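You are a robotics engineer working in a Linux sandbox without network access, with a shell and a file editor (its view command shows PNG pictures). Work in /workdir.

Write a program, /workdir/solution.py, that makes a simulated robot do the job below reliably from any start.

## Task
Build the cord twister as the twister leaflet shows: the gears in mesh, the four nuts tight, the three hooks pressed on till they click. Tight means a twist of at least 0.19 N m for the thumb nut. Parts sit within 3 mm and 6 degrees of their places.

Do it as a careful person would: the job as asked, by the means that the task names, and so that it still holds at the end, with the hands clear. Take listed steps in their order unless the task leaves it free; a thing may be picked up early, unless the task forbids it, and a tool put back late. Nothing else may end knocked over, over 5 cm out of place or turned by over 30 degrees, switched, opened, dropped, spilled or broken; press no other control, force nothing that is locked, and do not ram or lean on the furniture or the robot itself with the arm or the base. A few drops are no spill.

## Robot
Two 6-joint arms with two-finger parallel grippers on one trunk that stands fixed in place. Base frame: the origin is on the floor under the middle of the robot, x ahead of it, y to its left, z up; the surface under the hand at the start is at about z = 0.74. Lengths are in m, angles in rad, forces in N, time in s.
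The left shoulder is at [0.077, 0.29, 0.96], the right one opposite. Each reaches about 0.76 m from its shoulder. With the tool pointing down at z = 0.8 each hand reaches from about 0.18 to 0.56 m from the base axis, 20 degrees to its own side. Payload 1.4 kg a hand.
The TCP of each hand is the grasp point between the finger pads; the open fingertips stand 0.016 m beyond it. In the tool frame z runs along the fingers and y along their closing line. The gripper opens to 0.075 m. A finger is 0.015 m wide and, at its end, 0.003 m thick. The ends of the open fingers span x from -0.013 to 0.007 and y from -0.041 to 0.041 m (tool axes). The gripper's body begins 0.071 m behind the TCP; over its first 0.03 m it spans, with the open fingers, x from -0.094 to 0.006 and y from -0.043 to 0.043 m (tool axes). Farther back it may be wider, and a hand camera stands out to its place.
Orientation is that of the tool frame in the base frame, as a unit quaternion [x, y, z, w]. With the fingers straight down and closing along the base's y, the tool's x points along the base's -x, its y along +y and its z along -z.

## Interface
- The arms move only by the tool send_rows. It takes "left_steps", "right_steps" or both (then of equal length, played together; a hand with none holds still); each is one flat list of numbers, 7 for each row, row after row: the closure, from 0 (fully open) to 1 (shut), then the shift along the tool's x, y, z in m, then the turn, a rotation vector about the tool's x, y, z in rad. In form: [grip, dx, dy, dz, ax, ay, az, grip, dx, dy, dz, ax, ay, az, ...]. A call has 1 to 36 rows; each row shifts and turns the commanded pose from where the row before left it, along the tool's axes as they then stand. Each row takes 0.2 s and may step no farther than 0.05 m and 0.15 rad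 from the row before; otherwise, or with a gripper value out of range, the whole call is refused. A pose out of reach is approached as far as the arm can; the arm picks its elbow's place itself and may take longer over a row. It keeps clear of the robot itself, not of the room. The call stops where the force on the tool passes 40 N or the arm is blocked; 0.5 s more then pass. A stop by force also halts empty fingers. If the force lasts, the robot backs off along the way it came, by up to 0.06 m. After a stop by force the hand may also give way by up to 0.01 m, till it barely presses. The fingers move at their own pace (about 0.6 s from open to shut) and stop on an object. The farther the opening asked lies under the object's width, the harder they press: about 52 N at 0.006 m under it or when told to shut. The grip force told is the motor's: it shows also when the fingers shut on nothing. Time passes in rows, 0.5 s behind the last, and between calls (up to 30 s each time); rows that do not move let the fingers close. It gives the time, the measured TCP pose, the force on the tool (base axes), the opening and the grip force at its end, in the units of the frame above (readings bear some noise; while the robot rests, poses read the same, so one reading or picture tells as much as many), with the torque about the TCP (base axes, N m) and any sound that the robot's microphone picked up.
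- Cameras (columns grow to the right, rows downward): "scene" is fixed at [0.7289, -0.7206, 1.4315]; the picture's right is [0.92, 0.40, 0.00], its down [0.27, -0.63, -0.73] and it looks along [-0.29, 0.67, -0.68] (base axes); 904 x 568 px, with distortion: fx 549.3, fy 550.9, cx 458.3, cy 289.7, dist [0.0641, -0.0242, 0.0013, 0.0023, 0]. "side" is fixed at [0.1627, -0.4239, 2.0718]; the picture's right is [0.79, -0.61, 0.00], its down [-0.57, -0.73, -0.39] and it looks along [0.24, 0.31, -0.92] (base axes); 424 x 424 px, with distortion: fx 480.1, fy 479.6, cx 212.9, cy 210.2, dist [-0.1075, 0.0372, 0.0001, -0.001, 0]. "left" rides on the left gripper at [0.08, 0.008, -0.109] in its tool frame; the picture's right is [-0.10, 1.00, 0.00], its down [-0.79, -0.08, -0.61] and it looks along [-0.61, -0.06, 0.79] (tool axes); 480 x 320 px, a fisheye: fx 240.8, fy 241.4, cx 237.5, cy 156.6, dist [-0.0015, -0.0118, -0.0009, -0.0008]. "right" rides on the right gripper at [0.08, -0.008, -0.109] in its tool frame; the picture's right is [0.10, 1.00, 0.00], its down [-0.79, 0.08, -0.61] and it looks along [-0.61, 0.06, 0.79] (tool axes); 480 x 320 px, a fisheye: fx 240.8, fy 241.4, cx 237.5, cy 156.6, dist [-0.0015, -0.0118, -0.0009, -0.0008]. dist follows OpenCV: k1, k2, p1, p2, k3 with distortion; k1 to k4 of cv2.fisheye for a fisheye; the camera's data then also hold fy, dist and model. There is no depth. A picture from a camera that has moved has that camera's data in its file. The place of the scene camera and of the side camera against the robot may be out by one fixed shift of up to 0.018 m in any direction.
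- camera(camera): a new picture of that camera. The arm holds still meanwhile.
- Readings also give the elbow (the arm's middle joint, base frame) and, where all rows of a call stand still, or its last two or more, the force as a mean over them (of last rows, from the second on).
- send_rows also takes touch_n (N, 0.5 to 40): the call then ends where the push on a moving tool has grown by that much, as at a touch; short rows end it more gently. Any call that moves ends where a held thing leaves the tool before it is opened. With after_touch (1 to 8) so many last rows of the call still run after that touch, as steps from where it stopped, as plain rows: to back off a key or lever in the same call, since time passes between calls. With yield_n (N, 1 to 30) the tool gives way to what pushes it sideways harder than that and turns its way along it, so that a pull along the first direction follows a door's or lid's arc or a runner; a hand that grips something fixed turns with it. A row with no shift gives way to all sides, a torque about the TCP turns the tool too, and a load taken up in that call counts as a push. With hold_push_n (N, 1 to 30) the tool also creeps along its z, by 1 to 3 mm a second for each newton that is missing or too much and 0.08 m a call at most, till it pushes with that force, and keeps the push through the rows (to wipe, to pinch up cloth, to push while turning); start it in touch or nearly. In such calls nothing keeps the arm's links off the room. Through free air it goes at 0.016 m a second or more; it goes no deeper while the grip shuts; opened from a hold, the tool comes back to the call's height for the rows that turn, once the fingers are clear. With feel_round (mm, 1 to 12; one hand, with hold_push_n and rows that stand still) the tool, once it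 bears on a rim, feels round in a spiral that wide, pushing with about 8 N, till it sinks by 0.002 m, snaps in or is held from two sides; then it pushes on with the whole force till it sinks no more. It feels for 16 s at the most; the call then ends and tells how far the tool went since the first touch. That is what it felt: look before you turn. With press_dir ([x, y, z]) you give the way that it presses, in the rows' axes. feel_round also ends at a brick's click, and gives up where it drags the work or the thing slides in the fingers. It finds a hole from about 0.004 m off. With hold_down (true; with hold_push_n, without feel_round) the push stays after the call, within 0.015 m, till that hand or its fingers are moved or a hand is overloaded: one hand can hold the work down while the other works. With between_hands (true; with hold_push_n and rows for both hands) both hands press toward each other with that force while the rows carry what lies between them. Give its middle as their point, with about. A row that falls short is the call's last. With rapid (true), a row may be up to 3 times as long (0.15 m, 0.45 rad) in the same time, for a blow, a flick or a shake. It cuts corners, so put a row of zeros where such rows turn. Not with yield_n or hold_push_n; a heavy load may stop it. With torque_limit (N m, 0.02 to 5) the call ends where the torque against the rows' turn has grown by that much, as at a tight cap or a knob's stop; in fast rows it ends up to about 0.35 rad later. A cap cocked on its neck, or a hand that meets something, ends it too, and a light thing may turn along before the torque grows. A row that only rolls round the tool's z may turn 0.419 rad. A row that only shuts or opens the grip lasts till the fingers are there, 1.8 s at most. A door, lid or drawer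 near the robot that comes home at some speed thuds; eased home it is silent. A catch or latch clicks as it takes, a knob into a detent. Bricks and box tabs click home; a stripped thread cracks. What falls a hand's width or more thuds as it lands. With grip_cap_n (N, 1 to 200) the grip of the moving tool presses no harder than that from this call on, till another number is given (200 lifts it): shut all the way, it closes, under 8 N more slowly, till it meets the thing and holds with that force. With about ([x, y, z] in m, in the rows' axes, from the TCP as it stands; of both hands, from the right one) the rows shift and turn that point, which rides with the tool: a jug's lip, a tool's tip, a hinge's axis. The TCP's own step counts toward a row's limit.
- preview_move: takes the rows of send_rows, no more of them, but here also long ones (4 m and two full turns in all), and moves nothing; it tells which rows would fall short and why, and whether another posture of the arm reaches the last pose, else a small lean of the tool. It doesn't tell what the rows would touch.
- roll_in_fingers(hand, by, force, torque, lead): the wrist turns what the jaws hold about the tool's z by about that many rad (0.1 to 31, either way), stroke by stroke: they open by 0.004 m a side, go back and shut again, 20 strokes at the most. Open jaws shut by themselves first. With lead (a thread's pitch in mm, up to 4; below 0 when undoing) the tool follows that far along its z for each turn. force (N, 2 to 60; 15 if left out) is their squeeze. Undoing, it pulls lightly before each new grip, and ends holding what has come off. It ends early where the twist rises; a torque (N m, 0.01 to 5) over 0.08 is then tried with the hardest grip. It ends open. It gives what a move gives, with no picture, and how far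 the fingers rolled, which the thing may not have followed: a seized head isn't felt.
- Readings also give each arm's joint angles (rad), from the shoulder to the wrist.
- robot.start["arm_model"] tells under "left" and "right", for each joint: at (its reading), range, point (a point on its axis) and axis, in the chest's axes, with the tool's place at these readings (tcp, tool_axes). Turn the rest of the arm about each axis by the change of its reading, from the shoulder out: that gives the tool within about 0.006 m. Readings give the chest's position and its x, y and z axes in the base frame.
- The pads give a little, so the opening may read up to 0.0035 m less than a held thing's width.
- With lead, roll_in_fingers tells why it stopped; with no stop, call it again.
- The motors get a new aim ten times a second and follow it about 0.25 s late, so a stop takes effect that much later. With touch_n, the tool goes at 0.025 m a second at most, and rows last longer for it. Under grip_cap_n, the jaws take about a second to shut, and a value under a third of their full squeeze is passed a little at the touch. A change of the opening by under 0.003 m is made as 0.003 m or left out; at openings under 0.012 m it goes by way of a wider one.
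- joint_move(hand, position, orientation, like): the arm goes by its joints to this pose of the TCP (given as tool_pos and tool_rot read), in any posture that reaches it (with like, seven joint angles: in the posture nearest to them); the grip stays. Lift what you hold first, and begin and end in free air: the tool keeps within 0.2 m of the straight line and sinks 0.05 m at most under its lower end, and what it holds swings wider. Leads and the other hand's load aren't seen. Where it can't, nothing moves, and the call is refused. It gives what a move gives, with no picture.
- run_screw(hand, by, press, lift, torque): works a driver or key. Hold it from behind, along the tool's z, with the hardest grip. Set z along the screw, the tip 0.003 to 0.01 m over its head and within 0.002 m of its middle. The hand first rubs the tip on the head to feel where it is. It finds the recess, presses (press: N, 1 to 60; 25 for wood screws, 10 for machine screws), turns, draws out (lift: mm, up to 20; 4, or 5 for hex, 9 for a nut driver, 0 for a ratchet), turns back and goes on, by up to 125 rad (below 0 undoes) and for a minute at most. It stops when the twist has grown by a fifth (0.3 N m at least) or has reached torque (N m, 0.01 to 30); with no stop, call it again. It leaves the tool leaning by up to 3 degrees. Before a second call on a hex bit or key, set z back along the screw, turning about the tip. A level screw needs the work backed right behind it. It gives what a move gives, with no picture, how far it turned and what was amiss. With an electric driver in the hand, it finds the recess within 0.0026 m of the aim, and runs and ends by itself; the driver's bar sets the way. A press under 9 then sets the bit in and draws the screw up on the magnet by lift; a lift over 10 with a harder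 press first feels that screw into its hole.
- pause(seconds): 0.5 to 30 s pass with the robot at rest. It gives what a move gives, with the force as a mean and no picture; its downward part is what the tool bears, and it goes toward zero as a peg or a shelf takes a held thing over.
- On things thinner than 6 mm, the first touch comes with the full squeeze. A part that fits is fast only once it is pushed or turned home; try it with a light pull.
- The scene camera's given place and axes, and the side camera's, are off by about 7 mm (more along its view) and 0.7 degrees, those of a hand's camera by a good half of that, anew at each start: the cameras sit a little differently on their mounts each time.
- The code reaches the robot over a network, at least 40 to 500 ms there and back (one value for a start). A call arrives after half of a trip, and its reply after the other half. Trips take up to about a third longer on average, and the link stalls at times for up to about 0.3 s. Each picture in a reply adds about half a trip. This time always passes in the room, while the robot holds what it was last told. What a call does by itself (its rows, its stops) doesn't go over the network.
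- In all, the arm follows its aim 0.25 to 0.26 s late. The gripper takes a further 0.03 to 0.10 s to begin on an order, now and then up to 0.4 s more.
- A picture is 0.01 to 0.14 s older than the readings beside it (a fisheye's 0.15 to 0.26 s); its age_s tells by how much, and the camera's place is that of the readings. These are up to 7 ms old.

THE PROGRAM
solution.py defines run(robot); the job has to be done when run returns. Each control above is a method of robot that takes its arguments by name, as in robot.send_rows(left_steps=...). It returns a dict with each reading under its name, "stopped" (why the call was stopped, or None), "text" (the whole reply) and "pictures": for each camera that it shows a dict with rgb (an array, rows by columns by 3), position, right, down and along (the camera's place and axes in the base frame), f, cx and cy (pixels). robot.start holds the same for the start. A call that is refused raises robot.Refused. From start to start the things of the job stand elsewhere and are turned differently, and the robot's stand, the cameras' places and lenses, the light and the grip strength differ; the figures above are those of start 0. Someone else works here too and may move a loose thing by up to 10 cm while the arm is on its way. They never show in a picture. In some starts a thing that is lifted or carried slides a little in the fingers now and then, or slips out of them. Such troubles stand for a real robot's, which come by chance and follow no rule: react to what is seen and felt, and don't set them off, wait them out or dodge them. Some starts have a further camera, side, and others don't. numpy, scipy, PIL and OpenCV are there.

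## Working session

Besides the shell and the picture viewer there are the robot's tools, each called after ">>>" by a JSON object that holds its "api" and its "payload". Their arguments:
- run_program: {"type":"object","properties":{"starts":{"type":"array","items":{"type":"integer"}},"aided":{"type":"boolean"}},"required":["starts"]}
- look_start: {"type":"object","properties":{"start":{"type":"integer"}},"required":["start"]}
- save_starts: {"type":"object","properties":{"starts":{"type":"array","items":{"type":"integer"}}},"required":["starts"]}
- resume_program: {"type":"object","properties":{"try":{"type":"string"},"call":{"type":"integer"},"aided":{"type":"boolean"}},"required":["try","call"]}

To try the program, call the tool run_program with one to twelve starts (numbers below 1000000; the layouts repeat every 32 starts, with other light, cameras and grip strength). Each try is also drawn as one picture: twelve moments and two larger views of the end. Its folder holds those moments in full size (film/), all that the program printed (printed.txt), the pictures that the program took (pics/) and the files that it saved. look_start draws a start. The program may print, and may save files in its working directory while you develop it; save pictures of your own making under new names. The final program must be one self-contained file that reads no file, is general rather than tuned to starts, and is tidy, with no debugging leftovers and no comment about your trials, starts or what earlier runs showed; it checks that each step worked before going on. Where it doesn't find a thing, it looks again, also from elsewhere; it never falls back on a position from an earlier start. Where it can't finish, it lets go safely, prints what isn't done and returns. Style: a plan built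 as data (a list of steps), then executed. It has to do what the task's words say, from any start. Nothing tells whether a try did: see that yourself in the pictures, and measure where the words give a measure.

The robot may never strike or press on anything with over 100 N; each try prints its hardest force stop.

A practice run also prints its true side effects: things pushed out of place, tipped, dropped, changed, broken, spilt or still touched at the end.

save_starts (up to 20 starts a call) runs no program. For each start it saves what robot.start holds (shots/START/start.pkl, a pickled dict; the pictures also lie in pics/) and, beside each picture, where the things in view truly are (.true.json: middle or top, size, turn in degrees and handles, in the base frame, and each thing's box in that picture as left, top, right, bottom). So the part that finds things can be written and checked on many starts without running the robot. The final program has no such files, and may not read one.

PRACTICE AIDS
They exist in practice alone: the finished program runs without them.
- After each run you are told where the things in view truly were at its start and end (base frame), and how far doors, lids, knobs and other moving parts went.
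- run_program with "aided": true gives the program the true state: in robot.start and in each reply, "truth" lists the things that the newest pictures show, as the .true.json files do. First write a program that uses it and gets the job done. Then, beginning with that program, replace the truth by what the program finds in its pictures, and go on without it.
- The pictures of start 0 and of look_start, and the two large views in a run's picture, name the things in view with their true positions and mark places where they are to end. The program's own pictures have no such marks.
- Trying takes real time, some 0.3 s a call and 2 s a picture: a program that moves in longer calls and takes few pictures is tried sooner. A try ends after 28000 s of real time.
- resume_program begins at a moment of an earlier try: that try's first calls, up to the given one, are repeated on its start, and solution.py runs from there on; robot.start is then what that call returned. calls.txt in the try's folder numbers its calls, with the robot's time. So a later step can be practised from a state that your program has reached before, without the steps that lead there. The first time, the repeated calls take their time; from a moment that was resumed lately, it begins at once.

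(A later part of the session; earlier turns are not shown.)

```bash
cd /workdir && cat src/k_cell.py src/l_finder.py src/m_handle.py
```

```text
# ---------------------------------------------------------------- the work cell

class Cell:
    """The two hands and what is known about the bench. level is the height that the hands travel and look above."""

    def __init__(self, robot):
        self.robot = robot
        self.hands = [Hand(robot, "left"), Hand(robot, "right")]
        self.fixtures = [Body(STAND, pose()), Body(TABLE, pose(place=(0.4, 0, PLATE_LEVEL)))]
        self.base, self.parts, self.survey = None, [], []
        self.level = HIGH_LEVEL

    def partner(self, hand):
        return self.hands[hand is self.hands[0]]

    def obstacles(self, hand, skip=()):
        """What the hand has to keep clear of once its partner is out of the way."""
        other = self.partner(hand)
        idle = other.bodies() + other.held() if other.part else [Body(IDLE_HAND, self.rest_pose(other))]
        return [b for b in self.fixtures + self.parts if not any(b is s for s in skip)] + idle

    def others(self, *skip):
        """The bodies on the bench that may hide something."""
        return [b for b in self.fixtures[3:] + self.parts if not any(b is s for s in skip)]

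    def rest_pose(self, hand):
        return pose(tool_axes(0.5 * np.sign(hand.arm.root[1]), 0), hand.arm.root * [0, 1.42, 0] + [0.28, 0, 0.98])

    def travel(self, hand, goal, rest=2):
        """Takes the hand through free air to the goal, with its partner out of the way unless that holds a part."""
        other = self.partner(hand)
        if not other.part and np.linalg.norm(difference(other.aim, self.rest_pose(other))[:3]) > 0.02:
            self.park(other)
        self.move(hand, goal, rest)

    def park(self, hand):
        self.move(hand, self.rest_pose(hand), 1)

    def move(self, hand, goal, rest):
        for patience in (1, 2, 5):
            bodies = self.fixtures + self.parts + self.partner(hand).bodies() + self.partner(hand).held()
            path = route(hand, hand.aim, hand.within_reach(goal), bodies, self.level)
            if path is None:
                raise Trouble(f"the {hand.side} hand finds no free way")
            stopped = hand.play(path, rest=rest)
            if not stopped and lengths(np.array([hand.frame, hand.aim]), 5 * MM, 1.1 * DEG)[0] < patience:
                return
            if stopped not in (None, "out of reach"):
                break
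            hand.anchor()
        raise Trouble(f"the {hand.side} hand did not get to its place: {stopped or 'it lags behind'}")

    def look_from(self, hand, frame):
        self.travel(hand, frame, rest=3)
        return hand.look()

    def overview(self, stations):
        """Pictures of the bench from camera stations (x, y on the hand's own side, tilt)."""
        shots = []
        for hand in self.hands:
            for x, y, tilt in stations:
                eye = np.array([x, y * np.sign(hand.arm.root[1]), 1.06])
                axes = tool_axes(0.3 * heading(eye - hand.arm.root), tilt * DEG)
                nearer = np.outer(np.arange(0, 0.5, 0.05), (hand.arm.root - eye) * [1, 1, 0])
                frames = pose(axes, eye + nearer - axes @ hand.mount[:3, 3])
                shots.append(self.look_from(hand, frames[np.argmax(hand.margin(frames) > 0.1)]))
        self.survey += shots
        return shots

    def set_base(self, base):
        self.base = base
        self.fixtures[1:] = [Body(shape, base.frame) for shape in (TABLE, MAT, STOPS, RACK, RAILS)]
        self.fixtures += [base, Body(LEAFLET, base.frame @ pose(place=LEAFLET_PLACE - [30 * MM, 0, 0]))]

    def find_station(self):
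        """Finds the base and calibrates both arms on it."""
        for hand in self.hands:
            hand.anchor()
        for stations in OVERVIEWS:
            found = [body for body in map(find_base, self.overview(stations)) if body]
            if found:
                break
        else:
            raise Trouble("the base is nowhere to be seen")
        self.set_base(consensus(found))
        views = [self.base_views(hand) for hand in self.hands[::-1]][::-1]
        base, misses = calibrate(self.hands, views, consensus([body for seen in views for _, body in seen]))
        if np.median(misses) > 8:
            raise Trouble("the views of the base do not agree")
        self.set_base(base)
        for shot in self.survey:
            shot.hand.place_shot(shot)
        self.fixtures[-1] = find_leaflet(base, self.survey)

    def base_views(self, hand, count=8):
        """Sightings of the base from postures that differ as much as they can."""
        frames, sights, distances = viewpoints(hand, self.base.frame[:3, 3], np.arange(0.21, 0.46, 0.04))
        balls = hand.balls(OPENING)
        cost = np.where(lowest_point(balls, frames) > HIGH_LEVEL + 0.015, view_costs(sights, distances, 60 * DEG), np.inf)
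        frames = frames[np.argsort(cost)[:max(60, np.sum(cost < cost.min() + 1.6))]]
        frames = frames[clearance(balls, frames, self.obstacles(hand)) > 35 * MM]
        joints, chosen = hand.joints(frames), [0]
        while len(chosen) < min(2 * count, len(frames)):
            apart = np.linalg.norm((joints[:, None] - joints[chosen]) * [2, 1, 1, 1, 1, 0.5], axis=2)
            chosen.append(int(apart.min(1).argmax()))
        seen = []
        for k in sorted(chosen[:count], key=lambda k: joints[k, 5]) + chosen[count:]:
            if len(seen) < count:
                self.survey.append(self.look_from(hand, frames[k]))
                body = find_base(self.survey[-1])
                seen += [(self.survey[-1], body)] if body else []
        if len(seen) < 4:
            raise Trouble(f"the {hand.side} camera does not make out the base")
        return seen

    def look_at(self, target, distance, elevation=55, unlike=(), skip=()):
        """A picture of the target, from another side than the shots unlike."""
        return self.look_from(*self.viewpoint(target, distance, elevation, [shot.eye for shot in unlike], 40, skip))

    def viewpoint(self, target, distance, elevation, eyes, apart, skip=()):
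        """A free hand and its pose for a clear view of the target, at about the distance and elevation.

        The line of sight is to be apart by so many degrees from those of the eyes. The bodies skip may hide the target.
        """
        options = []
        probes = target + box(*np.array([(-10, -10, -2), (10, 10, 6)]) * MM)
        screens = [b for b in self.others(*skip) if b.distance(target[None], 0.1)[0] < 0.1]
        screens += [Body(hand_shape(hand.width), hand.frame) for hand in self.hands if hand.part]
        for hand in [hand for hand in self.hands if not hand.part]:
            frames, sights, distances = viewpoints(hand, target, distance + np.arange(0, 0.3, 0.03), sides=(-20, 0, 20))
            balls, bodies = hand.balls(OPENING), self.obstacles(hand)
            room = (30 if self.partner(hand).part else 18) * MM
            cost = view_costs(sights, distances, elevation * DEG)
            cost += 0.15 * abs(hand.joints(frames) - hand.joints(hand.aim)).sum(1)
            for eye in eyes:
                cost += 0.075 * np.maximum(apart - np.arccos(np.clip(sights @ unit(target - eye), -1, 1)) / DEG, 0)
            order = np.argsort(np.where(lowest_point(balls, frames) > self.level, cost, np.inf))[:900]
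            free = (k for piece in np.array_split(order, 15) if len(piece)
                    for k in piece[clearance(balls, frames[piece], bodies) > room])
            for k in itertools.islice(free, 60):
                hidden = np.any([b.hides(target - distances[k] * sights[k], probes) for b in screens], 0)
                options.append((cost[k] + 6 * np.mean(hidden), hand, frames[k]))
                if not np.any(hidden):
                    break
        if not options:
            raise Trouble("no camera can be brought to look there")
        return min(options, key=lambda option: option[0])[1:]


LOW_LEVEL, HIGH_LEVEL = 0.806, 0.85
OVERVIEWS = [[(0.22, 0.38, -12), (0.40, 0.40, 12), (0.40, 0.12, 12), (0.22, 0.12, -12)],
             [(0.25, 0.25, -10), (0.33, 0.50, 0), (0.46, 0.27, 22), (0.33, 0.02, 5)]]


# ---------------------------------------------------------------- taking stock

SWEEP = [(-170, 300), (100, 300), (140, 170), (140, 50), (-170, 80), (-170, -80), (140, -50), (140, -170), (20, -330),
         (-170, -320)]
LEAST_FIT, GOOD_FIT = 0.3, 0.43


class Finder(Cell):
    """Finds the loose parts: first their places on a chart of the bench, then their poses from close by."""

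    def missing(self, kind):
        known = self.parts + [hand.part for hand in self.hands if hand.part]
        return max(0, kind.count - sum(part.kind is kind for part in known))

    def beware(self):
        """Keeps the hands above the height that the parts not yet found may have."""
        self.level = HIGH_LEVEL if self.missing(DRIVE) or self.missing(PINION) else LOW_LEVEL

    def on_bench(self, places, z):
        return apply(self.base.frame, np.c_[places, np.full(len(places), z)] * MM)

    def sweep(self, targets, elevation):
        return [self.look_at(target, 0.24, elevation) for target in targets]

    def take_stock(self):
        self.beware()
        self.survey += self.sweep(self.on_bench(SWEEP, -30), 75)
        self.fixtures += Chart(self.base, self.survey, self.others(), 20 * MM).cloth()
        for kind in KINDS:
            homes = self.on_bench(RACK_HOLES, 0) if kind is PINION else []
            self.search(kind, self.survey, homes)
        self.survey = []
        for kind in KINDS:
            self.find_again(kind)

    def find_again(self, kind, place=None):
        """Finds the missing parts of the kind, around the place or else anywhere on the bench."""
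        self.beware()
        if place is not None:
            self.search(kind, self.sweep(place + 70 * MM * ring_marks(0, 0, 0, 1)[::3, :3], 70))
        for elevation, strict in ((75, 1), (55, 0.85)):
            if self.missing(kind):
                self.search(kind, self.sweep(self.on_bench(SWEEP + [(0, 0)], -30), elevation), strict=strict)
        if self.missing(kind):
            raise Trouble(f"a {kind.name} is nowhere to be seen")

    def search(self, kind, shots, homes=(), strict=1, more=0):
        """Examines the homes and what looks like the kind in the shots, till the missing parts and more are found."""
        for home in homes:
            self.examine(kind, home)
        wanted = self.missing(kind) + more
        if wanted:
            screens = [body for body in self.fixtures[:1] + self.others() if (kind, body.shape) != (LID, RAILS)]
            chart = Chart(self.base, shots, screens, kind.height)
            for place in chart.places(kind)[:wanted + 5]:
                taken = any(np.linalg.norm(part.middle[:2] - place[:2]) < 16 * MM for part in self.parts)
                if wanted and not taken:
                    wanted -= self.examine(kind, place, strict=strict)

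    def supports(self, kind, place):
        """The heights of what a part of the kind may rest on at the place, the likeliest first."""
        if kind is PINION and np.linalg.norm((self.on_bench(RACK_HOLES, 0) - place)[:, :2], axis=1).min() < 10 * MM:
            return [PLATE_LEVEL - 4 * MM]
        levels = [PLATE_LEVEL + RAILS.high[2]] if kind is LID else []
        for body in self.fixtures + self.parts:
            if body.shape in (TABLE, MAT, RACK, BASE, COVER):
                slab, local = body.shape.corners[0], apply(inverse(body.frame), place)
                if np.all((local > slab.min(0))[:2] & (local < slab.max(0))[:2]):
                    levels.append(body.frame[2, 3] + slab[:, 2].max())
        return sorted(levels or [TABLE_LEVEL], reverse=True)[:1 + (kind is LID)]

    def examine(self, kind, place, last=None, strict=1):
        """Looks at the place from two sides, and notes the part of the kind there. last is a frame it may have."""
        levels = self.supports(kind, place)
        target = np.r_[place[:2], levels[0] + kind.height]
        distance, shots = max(0.16, 0.11 + 1.5 * kind.shape.radius), []
        guesses = [] if last is None else [last]
        for count in (2, 3):
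            while len(shots) < count:
                shots.append(self.look_at(target, distance, unlike=shots))
            found = [follow(kind, Body(kind.shape, frame, spread(4 * MM, 5 * DEG)), shots, self.others()) for frame in guesses]
            for level in levels:
                if all(score < kind.proof for _, score in found[len(guesses):]):
                    found.append(identify(kind, np.r_[target[:2], level + kind.height], level, shots, self.others()))
            body, score = likeliest(found, shots, self.others())
            if not 0.6 * LEAST_FIT < score < 1.1 * kind.proof:
                break
            guesses, target = [body.frame], body.middle
        if score < strict * kind.proof:
            return False
        self.parts.append(self.settled(kind, body))
        self.beware()
        return True

    def settled(self, kind, body):
        """The part at the body's pose, laid on what bears it."""
        axis, frame, lean = body.frame[:3, 2], body.frame, 4 * DEG
        tilt = min(np.radians(kind.tilts), key=lambda tilt: abs(tilt - np.arccos(axis[2])))
        if abs(tilt - np.arccos(axis[2])) < min(7 * DEG, 4 * MM / kind.shape.radius):
            flat = np.r_[np.sin(tilt) * unit(axis[:2]), np.cos(tilt)]
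            frame, lean = swung(frame, body.middle, align(axis, flat)), 0.7 * DEG
        skin = apply(frame, kind.shape.skin)
        feet = skin if lean > DEG else [np.r_[apply(frame, kind.core)[:2], skin[:, 2].min()]]
        sink = [min(foot[2] - np.array(self.supports(kind, foot)), key=abs) for foot in feet]
        doubt = spread(np.array([3, 3, 3.5]) * MM, [lean, lean, 3 * DEG]) + spin_doubt(frame, 5 * DEG)
        return Part(kind, shifted(frame, -min(sink) * (abs(min(sink)) < 8 * MM) * UP), doubt)

    def look_anew(self, part):
        """Finds a part that may have moved."""
        self.parts.remove(part)
        self.beware()
        if not self.examine(part.kind, part.middle, part.frame):
            self.find_again(part.kind, part.middle)


# ---------------------------------------------------------------- picking up and setting down

def carried(tool, old, new, teeth=0):
    """The tool pose that stands to a round part at the frame new as it stood to it at the frame old."""
    rotation = turn(align(old[:3, 2], new[:3, 2]))
    if teeth:
        spin = heading(new[:3, :3].T @ rotation @ old[:3, 0])
        rotation = turn(-wrap(spin, 2 * np.pi / teeth) * new[:3, 2]) @ rotation
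    return pose(rotation, new[:3, 3] - rotation @ old[:3, 3]) @ tool


class Handler(Finder):
    """Picks parts up and sets them down, watching them with the hand cameras."""

    def pick(self, part, move):
        hand, kind = move.hand, part.kind

        def grasp(body):
            return carried(move.pick, part.frame, body.frame, kind.teeth * kind.meshes)

        hand.gap = move.width + SPARE_GAP
        self.travel(hand, shifted(move.pick, HOVER * move.pick_way), rest=3)
        seen, score, _ = track(part, hand.look(), self.others(part))
        if score > LEAST_FIT and np.linalg.norm((seen.middle - part.middle)[:2]) > 8 * MM:
            self.parts[self.parts.index(part)] = self.settled(kind, seen)
            raise Trouble(f"the {kind.name} lies elsewhere than it seemed to")
        part.unsure = True
        if score < LEAST_FIT:
            raise Trouble(f"the {kind.name} is not where it was")
        hand.exit = shifted(grasp(seen), HOVER * move.pick_way)
        for steps in ((33, 26, 19, 14), (9, 4, 0)):
            hand.go([shifted(grasp(seen), s * MM * move.pick_way) for s in steps], rest=3)
            closer, score, share = track(Body(part.shape, seen.frame, seen.doubt + spread(0.6 * MM, 0.2 * DEG)),
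                                         hand.look(), self.others(part))
            if score < 0.6 * LEAST_FIT and share > 0.4:
                raise Trouble(f"the {kind.name} is not between the fingers")
            seen = closer if score > LEAST_FIT else seen
        hand.settle(grasp(seen), 1.2 * MM, 2)
        before = inverse(hand.frame) @ seen.frame
        hand.set_gap(0, rest=2, grip_cap_n=7)
        hand.set_gap(0, rest=2, grip_cap_n=200)
        if abs(hand.width + 1.5 * MM - move.width) > 3 * MM:
            found = hand.width
            hand.set_gap(max(move.width, found) + SPARE_GAP)
            raise Trouble(f"the fingers closed to {found / MM:.0f} mm on the {kind.name}")
        self.take(hand, part, before)
        load = hand.balls(hand.width, hand.load)[len(hand.balls(hand.width)):]
        lifts = shifted(hand.aim, np.outer([35, 50, 65], UP) * MM)
        hand.exit = lifts[np.argmax(clearance(load, lifts, self.others()) > 3 * MM)]
        hand.withdraw()
        self.inspect(hand, hand.look())

    def take(self, hand, part, frame):
        """Notes the part as held. The pads centre it and bring its axis into their plane."""
        axis = frame[:3, 2] * [1, 0, 1]
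        nearest = frame[:3, 3] - frame[:3, 2] * (frame[:3, 3] @ frame[:3, 2])
        frame = shifted(swung(frame, nearest, align(frame[:3, 2], axis)), [0, -nearest[1], 0])
        doubt = spread(np.array([0.8, 0.3, 0.8]) * MM, np.array([0.5, 1.5, 0.5]) * DEG)
        hand.load = Body(part.shape, frame, doubt + spin_doubt(frame, (3 if part.kind.teeth else 20) * DEG))
        hand.part, hand.grip, hand.clicked = part, hand.width, False
        self.parts.remove(part)

    def inspect(self, hand, shot):
        """Brings the pose of the held part up to date; it may have slid or turned between the pads."""
        if hand.width < hand.grip - 4 * MM:
            raise Trouble(f"the {hand.part.kind.name} has slipped from the fingers")
        load, view = hand.load, shot.from_tool()
        if hand.part.kind is LID and abs(unit(load.frame[:3, 3] - view.eye) @ load.frame[:3, 2]) < 0.15:
            return
        others = [Body(b.shape, inverse(shot.tool) @ b.frame) for b in self.others()]
        doubt = load.doubt + spread(np.array([0.3, 0.05, 0.3]) * MM, 0.3 * DEG) + spin_doubt(load.frame, 1.5 * DEG)
        rolls = np.radians([0, -2.5, 2.5, -5, 5] if hand.part.kind is LID else [0])
        found = [track(Body(load.shape, load.frame @ pose(about("z", roll)), doubt), view, others) for roll in rolls]
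        best, score, _ = max(found, key=lambda entry: view.evidence(entry[0], others))
        if score < 1.3 * GOOD_FIT:
            doubt = doubt + spread(np.array([3, 0.1, 3]) * MM, np.array([1, 5, 1]) * DEG)
            to_beat = 1.2 * view.evidence(best, others) + 3
            for frame in [swung(best.frame, 5 * MM * UP, [0, angle, 0]) for angle in np.radians([0, -10, 10, -22, 22])]:
                body, slid_score, _ = track(Body(load.shape, frame, doubt), view, others)
                evidence = view.evidence(body, others) * (1 - 0.3 * abs(difference(body.frame, load.frame)[4]))
                if evidence > to_beat:
                    best, score, to_beat = body, slid_score, evidence
        if score > 0.8 * LEAST_FIT:
            hand.load = best
        if hand.part.kind is THUMB_NUT:
            other_way_up = track(Body(NUT, best.frame @ pose(FLIPPED, 2 * THUMB_NUT.core), doubt), view, others)[0]
            if view.evidence(other_way_up, others) > 1.2 * view.evidence(best, others) + 3.5:
                hand.load = other_way_up
                raise Trouble("the nut is the other way up")

    def let_go(self, hand, way):
        """Opens the fingers and leaves the part along the way."""
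        part = hand.part
        part.frame, part.unsure = hand.frame @ hand.load.frame, True
        hand.load = hand.part = None
        self.parts.append(part)
        hand.exit = shifted(hand.aim, HOVER * way)
        hand.set_gap(hand.grip + 1.5 * MM + SPARE_GAP, rest=1)
        hand.withdraw()

    def set_down(self, hand, tool, way):
        """Lowers the part to where the tool pose has it, till the bench bears it."""
        self.travel(hand, shifted(tool, 14 * MM * UP))
        hand.exit = hand.aim
        hand.lower(tool[2, 3] - 14 * MM)
        hand.ease()
        self.let_go(hand, way)

    def free_spots(self, *skip):
        """Roomy places on the mat: the handiest one for each hand, and for both."""
        x, y = grid(np.arange(-175, 100, 12), np.arange(-290, 291, 12))
        points = self.on_bench(np.c_[x, y], -30)
        room = np.min([body.distance(points + 12 * MM * UP, 0.12) for body in self.others(*skip)], 0)
        strain = np.array([abs(np.linalg.norm((points - hand.arm.root)[:, :2], axis=1) - 0.4) for hand in self.hands])
        costs = [reach / 0.1 + 4 * (1 - room / 0.12) ** 2 + 9 * (room < 35 * MM) for reach in (*strain, strain.max(0))]
        spots = []
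        for cost in costs:
            if all(np.linalg.norm(points[cost.argmin()] - spot) > 30 * MM for spot in spots):
                spots.append(points[cost.argmin()])
        return spots

    def put_away(self, hand):
        """Sets the held part down on a free spot, in whatever way the hand can. The cover goes back to its rails."""
        kind, spots = hand.part.kind, self.free_spots()
        gentle = [frame for spot in spots for frame in resting_frames(kind, spot)[0]]
        turns = about("z", np.radians(np.arange(0, 360, 20))) @ tool_axes(0, np.radians([[0], [25], [50]]))
        attitudes_in_hand = turns.reshape(-1, 3, 3) @ hand.load.frame[:3, :3]
        anyhow = [laid_on(kind.shape, axes, spot) for spot in spots for axes in attitudes_in_hand]
        if kind is LID:
            gentle, anyhow = [hand.part.frame], spins(self.base.frame @ pose(place=RAILS.middle * [1, 1, 0] + RAILS.high * UP))
        for frames in (gentle, anyhow):
            stances = Stances([hand], kind, np.array(frames), inverse(hand.load.frame)[None], np.array([hand.grip]))
            stances.check(np.arange(len(stances.cost)), self.obstacles)
            if np.isfinite(stances.cost).any():
                best = stances.cost.argmin()
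                return self.set_down(hand, stances.tools[best], stances.ways[best])
        raise Trouble(f"there is no place to set the {kind.name} down")

    def free_hands(self):
        """Brings both hands into free air with nothing in them."""
        for hand in self.hands:
            if hand.part and hand.width < hand.grip - 4 * MM:
                self.let_go(hand, UP)
            if not hand.part and hand.gap < MM:
                hand.set_gap(hand.width + STROKE_GAP, grip_cap_n=200)
            hand.withdraw()
            if hand.part:
                self.inspect(hand, hand.look())
                self.put_away(hand)

    def regain(self):
        """Frees the hands and finds every part that is missing or may have moved."""
        self.free_hands()
        for part in [part for part in self.parts if part.unsure]:
            self.look_anew(part)
        for kind in KINDS:
            self.find_again(kind)
```

```bash
cd /workdir && cat src/n_push.py src/z_plan.py
```

```text
# ---------------------------------------------------------------- parts that cannot be gripped where they lie

TILE = 6 * MM
STRETCHES = np.array([10, 20, 30, 45, 60, 75, 90, 105, 120]) * MM


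class Ways:
    """How long the way is for a pushed part, from each tile of the bench to a roomy place within easy reach."""

    def __init__(self, cell, part):
        self.base = cell.base
        x, y = np.meshgrid(*[np.arange(low, high, TILE) for low, high in BENCH.T], indexing="ij")
        points = apply(cell.base.frame, np.dstack([x, y, 0 * x]))
        level, radius = apply(part.frame, part.shape.skin)[:, 2].min(), 9 * MM

        def room(size):
            """How far a ball of this size on the part's level could be shifted, if it touches something."""
            centres = points * [1, 1, 0] + (level + size + 3 * MM) * UP
            return np.min([body.distance(centres) for body in cell.fixtures[2:3] + cell.others(part)], 0) - size

        far = np.min([np.linalg.norm((points - hand.arm.root)[..., :2], axis=-1) for hand in cell.hands], 0)
        near_part = np.linalg.norm((points - part.middle)[..., :2], axis=-1) < 2 * TILE
        self.free = ((room(radius) > 0) | near_part) & (x > BENCH[0, 0] + 20 * MM)
        toll = (1 + (np.maximum(far - 0.6, 0) / 0.06) ** 2 + (room(22 * MM) < 0) + 3 * (room(radius) < 0)
                + (bench_level(cell.base, points) < min(level - 4 * MM, MAT_LEVEL)) + 100 * ~self.free) * TILE
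        self.length = np.where((far < 0.55) & (room(45 * MM) > 2.9 * MM) & (x > MAT.low[0] + 25 * MM), 0, 99.0)
        for _ in range(150):
            around = np.pad(self.length, 1, constant_values=99)
            for i, j in itertools.product(range(3), repeat=2):
                onward = around[i:i + len(x), j:j + len(x.T)] + toll * np.hypot(i - 1, j - 1)
                self.length = np.minimum(self.length, onward)

    def gains(self, start, way):
        """By how much each of the stretches from the start shortens the way; nothing beyond an obstacle."""
        local = apply(inverse(self.base.frame), start + np.outer(np.r_[0, STRETCHES], way))[:, :2]
        tiles = np.clip((local - BENCH[0]) / TILE, 0, np.array(self.free.shape) - 1).T
        length = map_coordinates(self.length, tiles, order=1)
        return (length[0] - length[1:]) * np.cumprod(self.free[tuple(tiles.round().astype(int))][1:])


def pushing_poses(hand, gap, part, way, height):
    """Tool poses that put a fingertip at the height behind the part, and the widths of the finger's front there."""
    sway, tilt, roll = grid(*map(np.radians, (range(-60, 61, 12), range(0, 76, 3), range(-120, 121, 12))))
    axes = tool_axes(heading(part.middle - hand.arm.root) + sway, tilt) @ about("z", roll)
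    balls = hand_balls(gap)[hand_balls(gap)[:, 2] > -25 * MM]
    axes = axes[(hand.margin(pose(axes, part.middle - 16 * MM * axes[:, :, 2])) > -0.15)]
    frame = np.array([way, np.cross(UP, way), UP])
    ahead, aside, up = np.moveaxis(frame @ axes @ balls[:, :3].T, 1, 0)
    ahead, up = ahead + balls[:, 3], up - balls[:, 3]
    tip, skin = up.argmin(1), (apply(part.frame, part.shape.skin) - part.middle) @ frame.T
    rise = up - up.min(1, keepdims=True) + height - part.middle[2]
    low = (rise < skin[:, 2].max()) & (abs(balls[:, 1] - balls[tip, 1:2]) < 30 * MM)
    foremost = np.where(low, ahead, -1).max(1)
    front = low & (ahead > foremost[:, None] - 2.5 * MM) & (rise < height - part.middle[2] + 12 * MM)
    left, right = np.where(front, aside, -1).max(1), np.where(front, aside, 1).min(1)
    places = np.c_[skin[:, 0].min() - RUN_UP - foremost, -(left + right) / 2, height - part.middle[2] - up.min(1)]
    tools = pose(axes, part.middle + places @ frame)
    good = front.any(1) & (balls[tip, 2] > 12 * MM) & (lowest_point(hand.balls(gap), tools) > height - 0.1 * MM)
    return tools[good], (left - right)[good]


RUN_UP = 5 * MM


def plan_push(cell, part):
    """The push that brings the part on the most: the hand, its gap and first pose, and the shift. None if none does."""
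    ways, extent = Ways(cell, part), apply(part.frame, part.shape.skin)[:, 2]
    heights = [height for height in extent.min() + np.array([3.5, 10.5, 22]) * MM if height < extent.max() - 3 * MM]
    headings = [(ways.gains(part.middle, way), way) for way in about("z", np.radians(np.arange(0, 360, 15)))[:, :, 0]]
    best = (1 * MM, None)
    for gains, way in sorted(headings, key=lambda entry: -entry[0].max()):
        for height, hand, gap in itertools.product(heights, cell.hands, (0, OPENING)):
            worth = 1 - 25 * (height - heights[0])
            if 0.75 * worth * gains.max() < best[0]:
                continue
            tools, fronts = pushing_poses(hand, gap, part, way, height)
            merit = worth * np.clip(0.4 + fronts / (16 * MM), 0, 1) / (1 + hand.staleness(tools))
            balls, bodies = hand.balls(gap), cell.obstacles(hand, [part])
            ease, alive = np.ones(len(tools)), np.arange(len(tools))

            def sift(shift, bodies, balls=balls):
                """Those of the poses that are still worth trying after they have been tested at the shift."""
                frames = shifted(tools[alive], shift)
                ease[alive] = np.minimum(ease[alive], np.interp(hand.margin(frames), [0.02, 0.021, 0.3], [0, 0.7, 1]))
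                kept = merit[alive] * ease[alive] * gains.max() > best[0]
                room = clearance(balls, frames[kept], bodies) / MM if kept.any() else []
                ease[alive[kept]] = np.minimum(ease[alive[kept]], np.interp(room, [-2, -1.9, 2, 3.4], [0, 0.15, 0.6, 1]))
                return alive[merit[alive] * ease[alive] * gains.max() > best[0]]

            alive = sift(0 * UP, bodies, balls[::7])
            alive = alive[np.argsort(-(merit * ease)[alive])[:300]]
            for rise in (0, 15 * MM, HOVER):
                alive = sift(rise * UP, bodies + [part])
            for stretch, gain in zip(STRETCHES[:gains.argmax() + 1], gains):
                alive = alive[fronts[alive] > (stretch - 45 * MM) / 7]
                alive = sift((stretch + RUN_UP) * way, bodies)
                for k in alive[np.argsort(-(merit * ease)[alive])[:1]]:
                    best = max(best, (merit[k] * ease[k] * gain, (hand, gap, tools[k], stretch * way)), key=lambda b: b[0])
    return best[1]


class Fetcher(Handler):
    """Brings parts out of places where the fingers cannot get round them."""

    def push(self, part):
        """Pushes the part some way toward a better place with a fingertip. Tells whether there was such a push."""
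        found = plan_push(self, part)
        if found is None:
            return False
        hand, hand.gap, start, shift = found
        hand.tried.append(start)
        self.travel(hand, shifted(start, HOVER * UP), rest=3)
        seen, score, _ = track(part, hand.look(), self.others(part))
        if score > LEAST_FIT and np.linalg.norm(seen.middle - part.middle) < 8 * MM:
            start = shifted(start, seen.middle - part.middle)
        part.unsure, hand.exit = True, hand.aim
        hand.go([start], rest=2, stride=8 * MM)
        hand.settle(start, 1.5 * MM, 1)
        hand.go([shifted(hand.aim, shift + RUN_UP * unit(shift))], rest=3, stride=5 * MM)
        part.frame = shifted(part.frame, shift)
        hand.exit = hand.within_reach(shifted(hand.aim, HOVER * UP - RUN_UP * unit(shift)))
        hand.withdraw()
        self.look_anew(part)
        return True

    def grip_on(self, part, bodies):
        """A move that takes the part where it lies, among the fixtures and the bodies."""
        idle = {hand: self.obstacles(hand, self.parts) for hand in self.hands}
        return plan_move(self.hands, part, [(part.frame, 0)], [], lambda hand: idle[hand] + bodies)

    def gather(self):
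        """Fetches the parts that the finished twister would put out of reach, as far as that can be done now."""
        twister, left = Body(TWISTER, self.base.frame), []
        for _ in range(30):
            shaded = (part for part in self.parts if part.kind not in (LID, PINION) and part not in left
                      and apply(inverse(self.base.frame), part.middle)[0] > 0)
            part = next((part for part in shaded if not is_easy(self.grip_on(part, [twister]))), None)
            if part is None:
                return
            move = self.grip_on(part, [other for other in self.parts if other is not part])
            if not is_easy(move) and self.push(part):
                continue
            if move is None:
                left.append(part)
                continue
            move.hand.tried.append(move.pick)
            self.pick(part, move)
            self.put_away(move.hand)
            self.look_anew(part)


def is_easy(move):
    return move is not None and move.cost < 6


# ---------------------------------------------------------------- the plan

def make_plan():
    """The steps in the leaflet's order, each as its name, the Builder's method and that method's arguments."""
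    plan = [("find the base", Builder.find_station), ("find the parts", Builder.take_stock),
            ("fetch the parts from behind the base", Builder.gather),
            ("set the drive gear in", Builder.fit, Seat(DRIVE, 0, 0, -21.8, 34))]
    plan += [(f"mesh small gear {n}", Builder.fit, Seat(PINION, x, y, 0.5, 11.7)) for n, (x, y) in enumerate(BUSHES[1:], 1)]
    plan += [(f"slide spacer {n} on", Builder.fit, Seat(SLEEVE, x, y, 0, STUD_TOP)) for n, (x, y) in enumerate(STUDS, 1)]
    plan += [("put the cover on", Builder.fit, Seat(LID, 0, 0, 35.5, 18.8))]
    for n, (x, y) in enumerate(STUDS, 1):
        seat = Seat(THUMB_NUT, x, y, 39.7, 14.6, thread=6.2)
        plan += [(f"set nut {n} on", Builder.fit, seat), (f"tighten nut {n}", Builder.tighten, seat)]
    plan += [(f"press hook {n} on", Builder.fit, Seat(STRAND_HOOK, x, y, 43.5, 9.5)) for n, (x, y) in enumerate(BUSHES[1:], 1)]
    return plan


def carry_out(builder, name, action, *arguments):
    """Does one step; after any trouble it frees the hands, looks anew and tries again. Tells whether it is done."""
    for attempt in range(6):
        try:
            if attempt and builder.base:
                builder.regain()
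            action(builder, *arguments)
            return True
        except (Trouble, builder.robot.Refused) as trouble:
            print(f"{name}: {trouble}")
    return False


def clear_hands(builder):
    builder.free_hands()
    for hand in builder.hands:
        builder.park(hand)


def run(robot):
    builder, plan = Builder(robot), make_plan()
    while plan and carry_out(builder, *plan[0]):
        plan.pop(0)
    carry_out(builder, "clear the hands", clear_hands)
    print("Not done: " + ", ".join(step[0] for step in plan) if plan else "The cord twister is built.")
```

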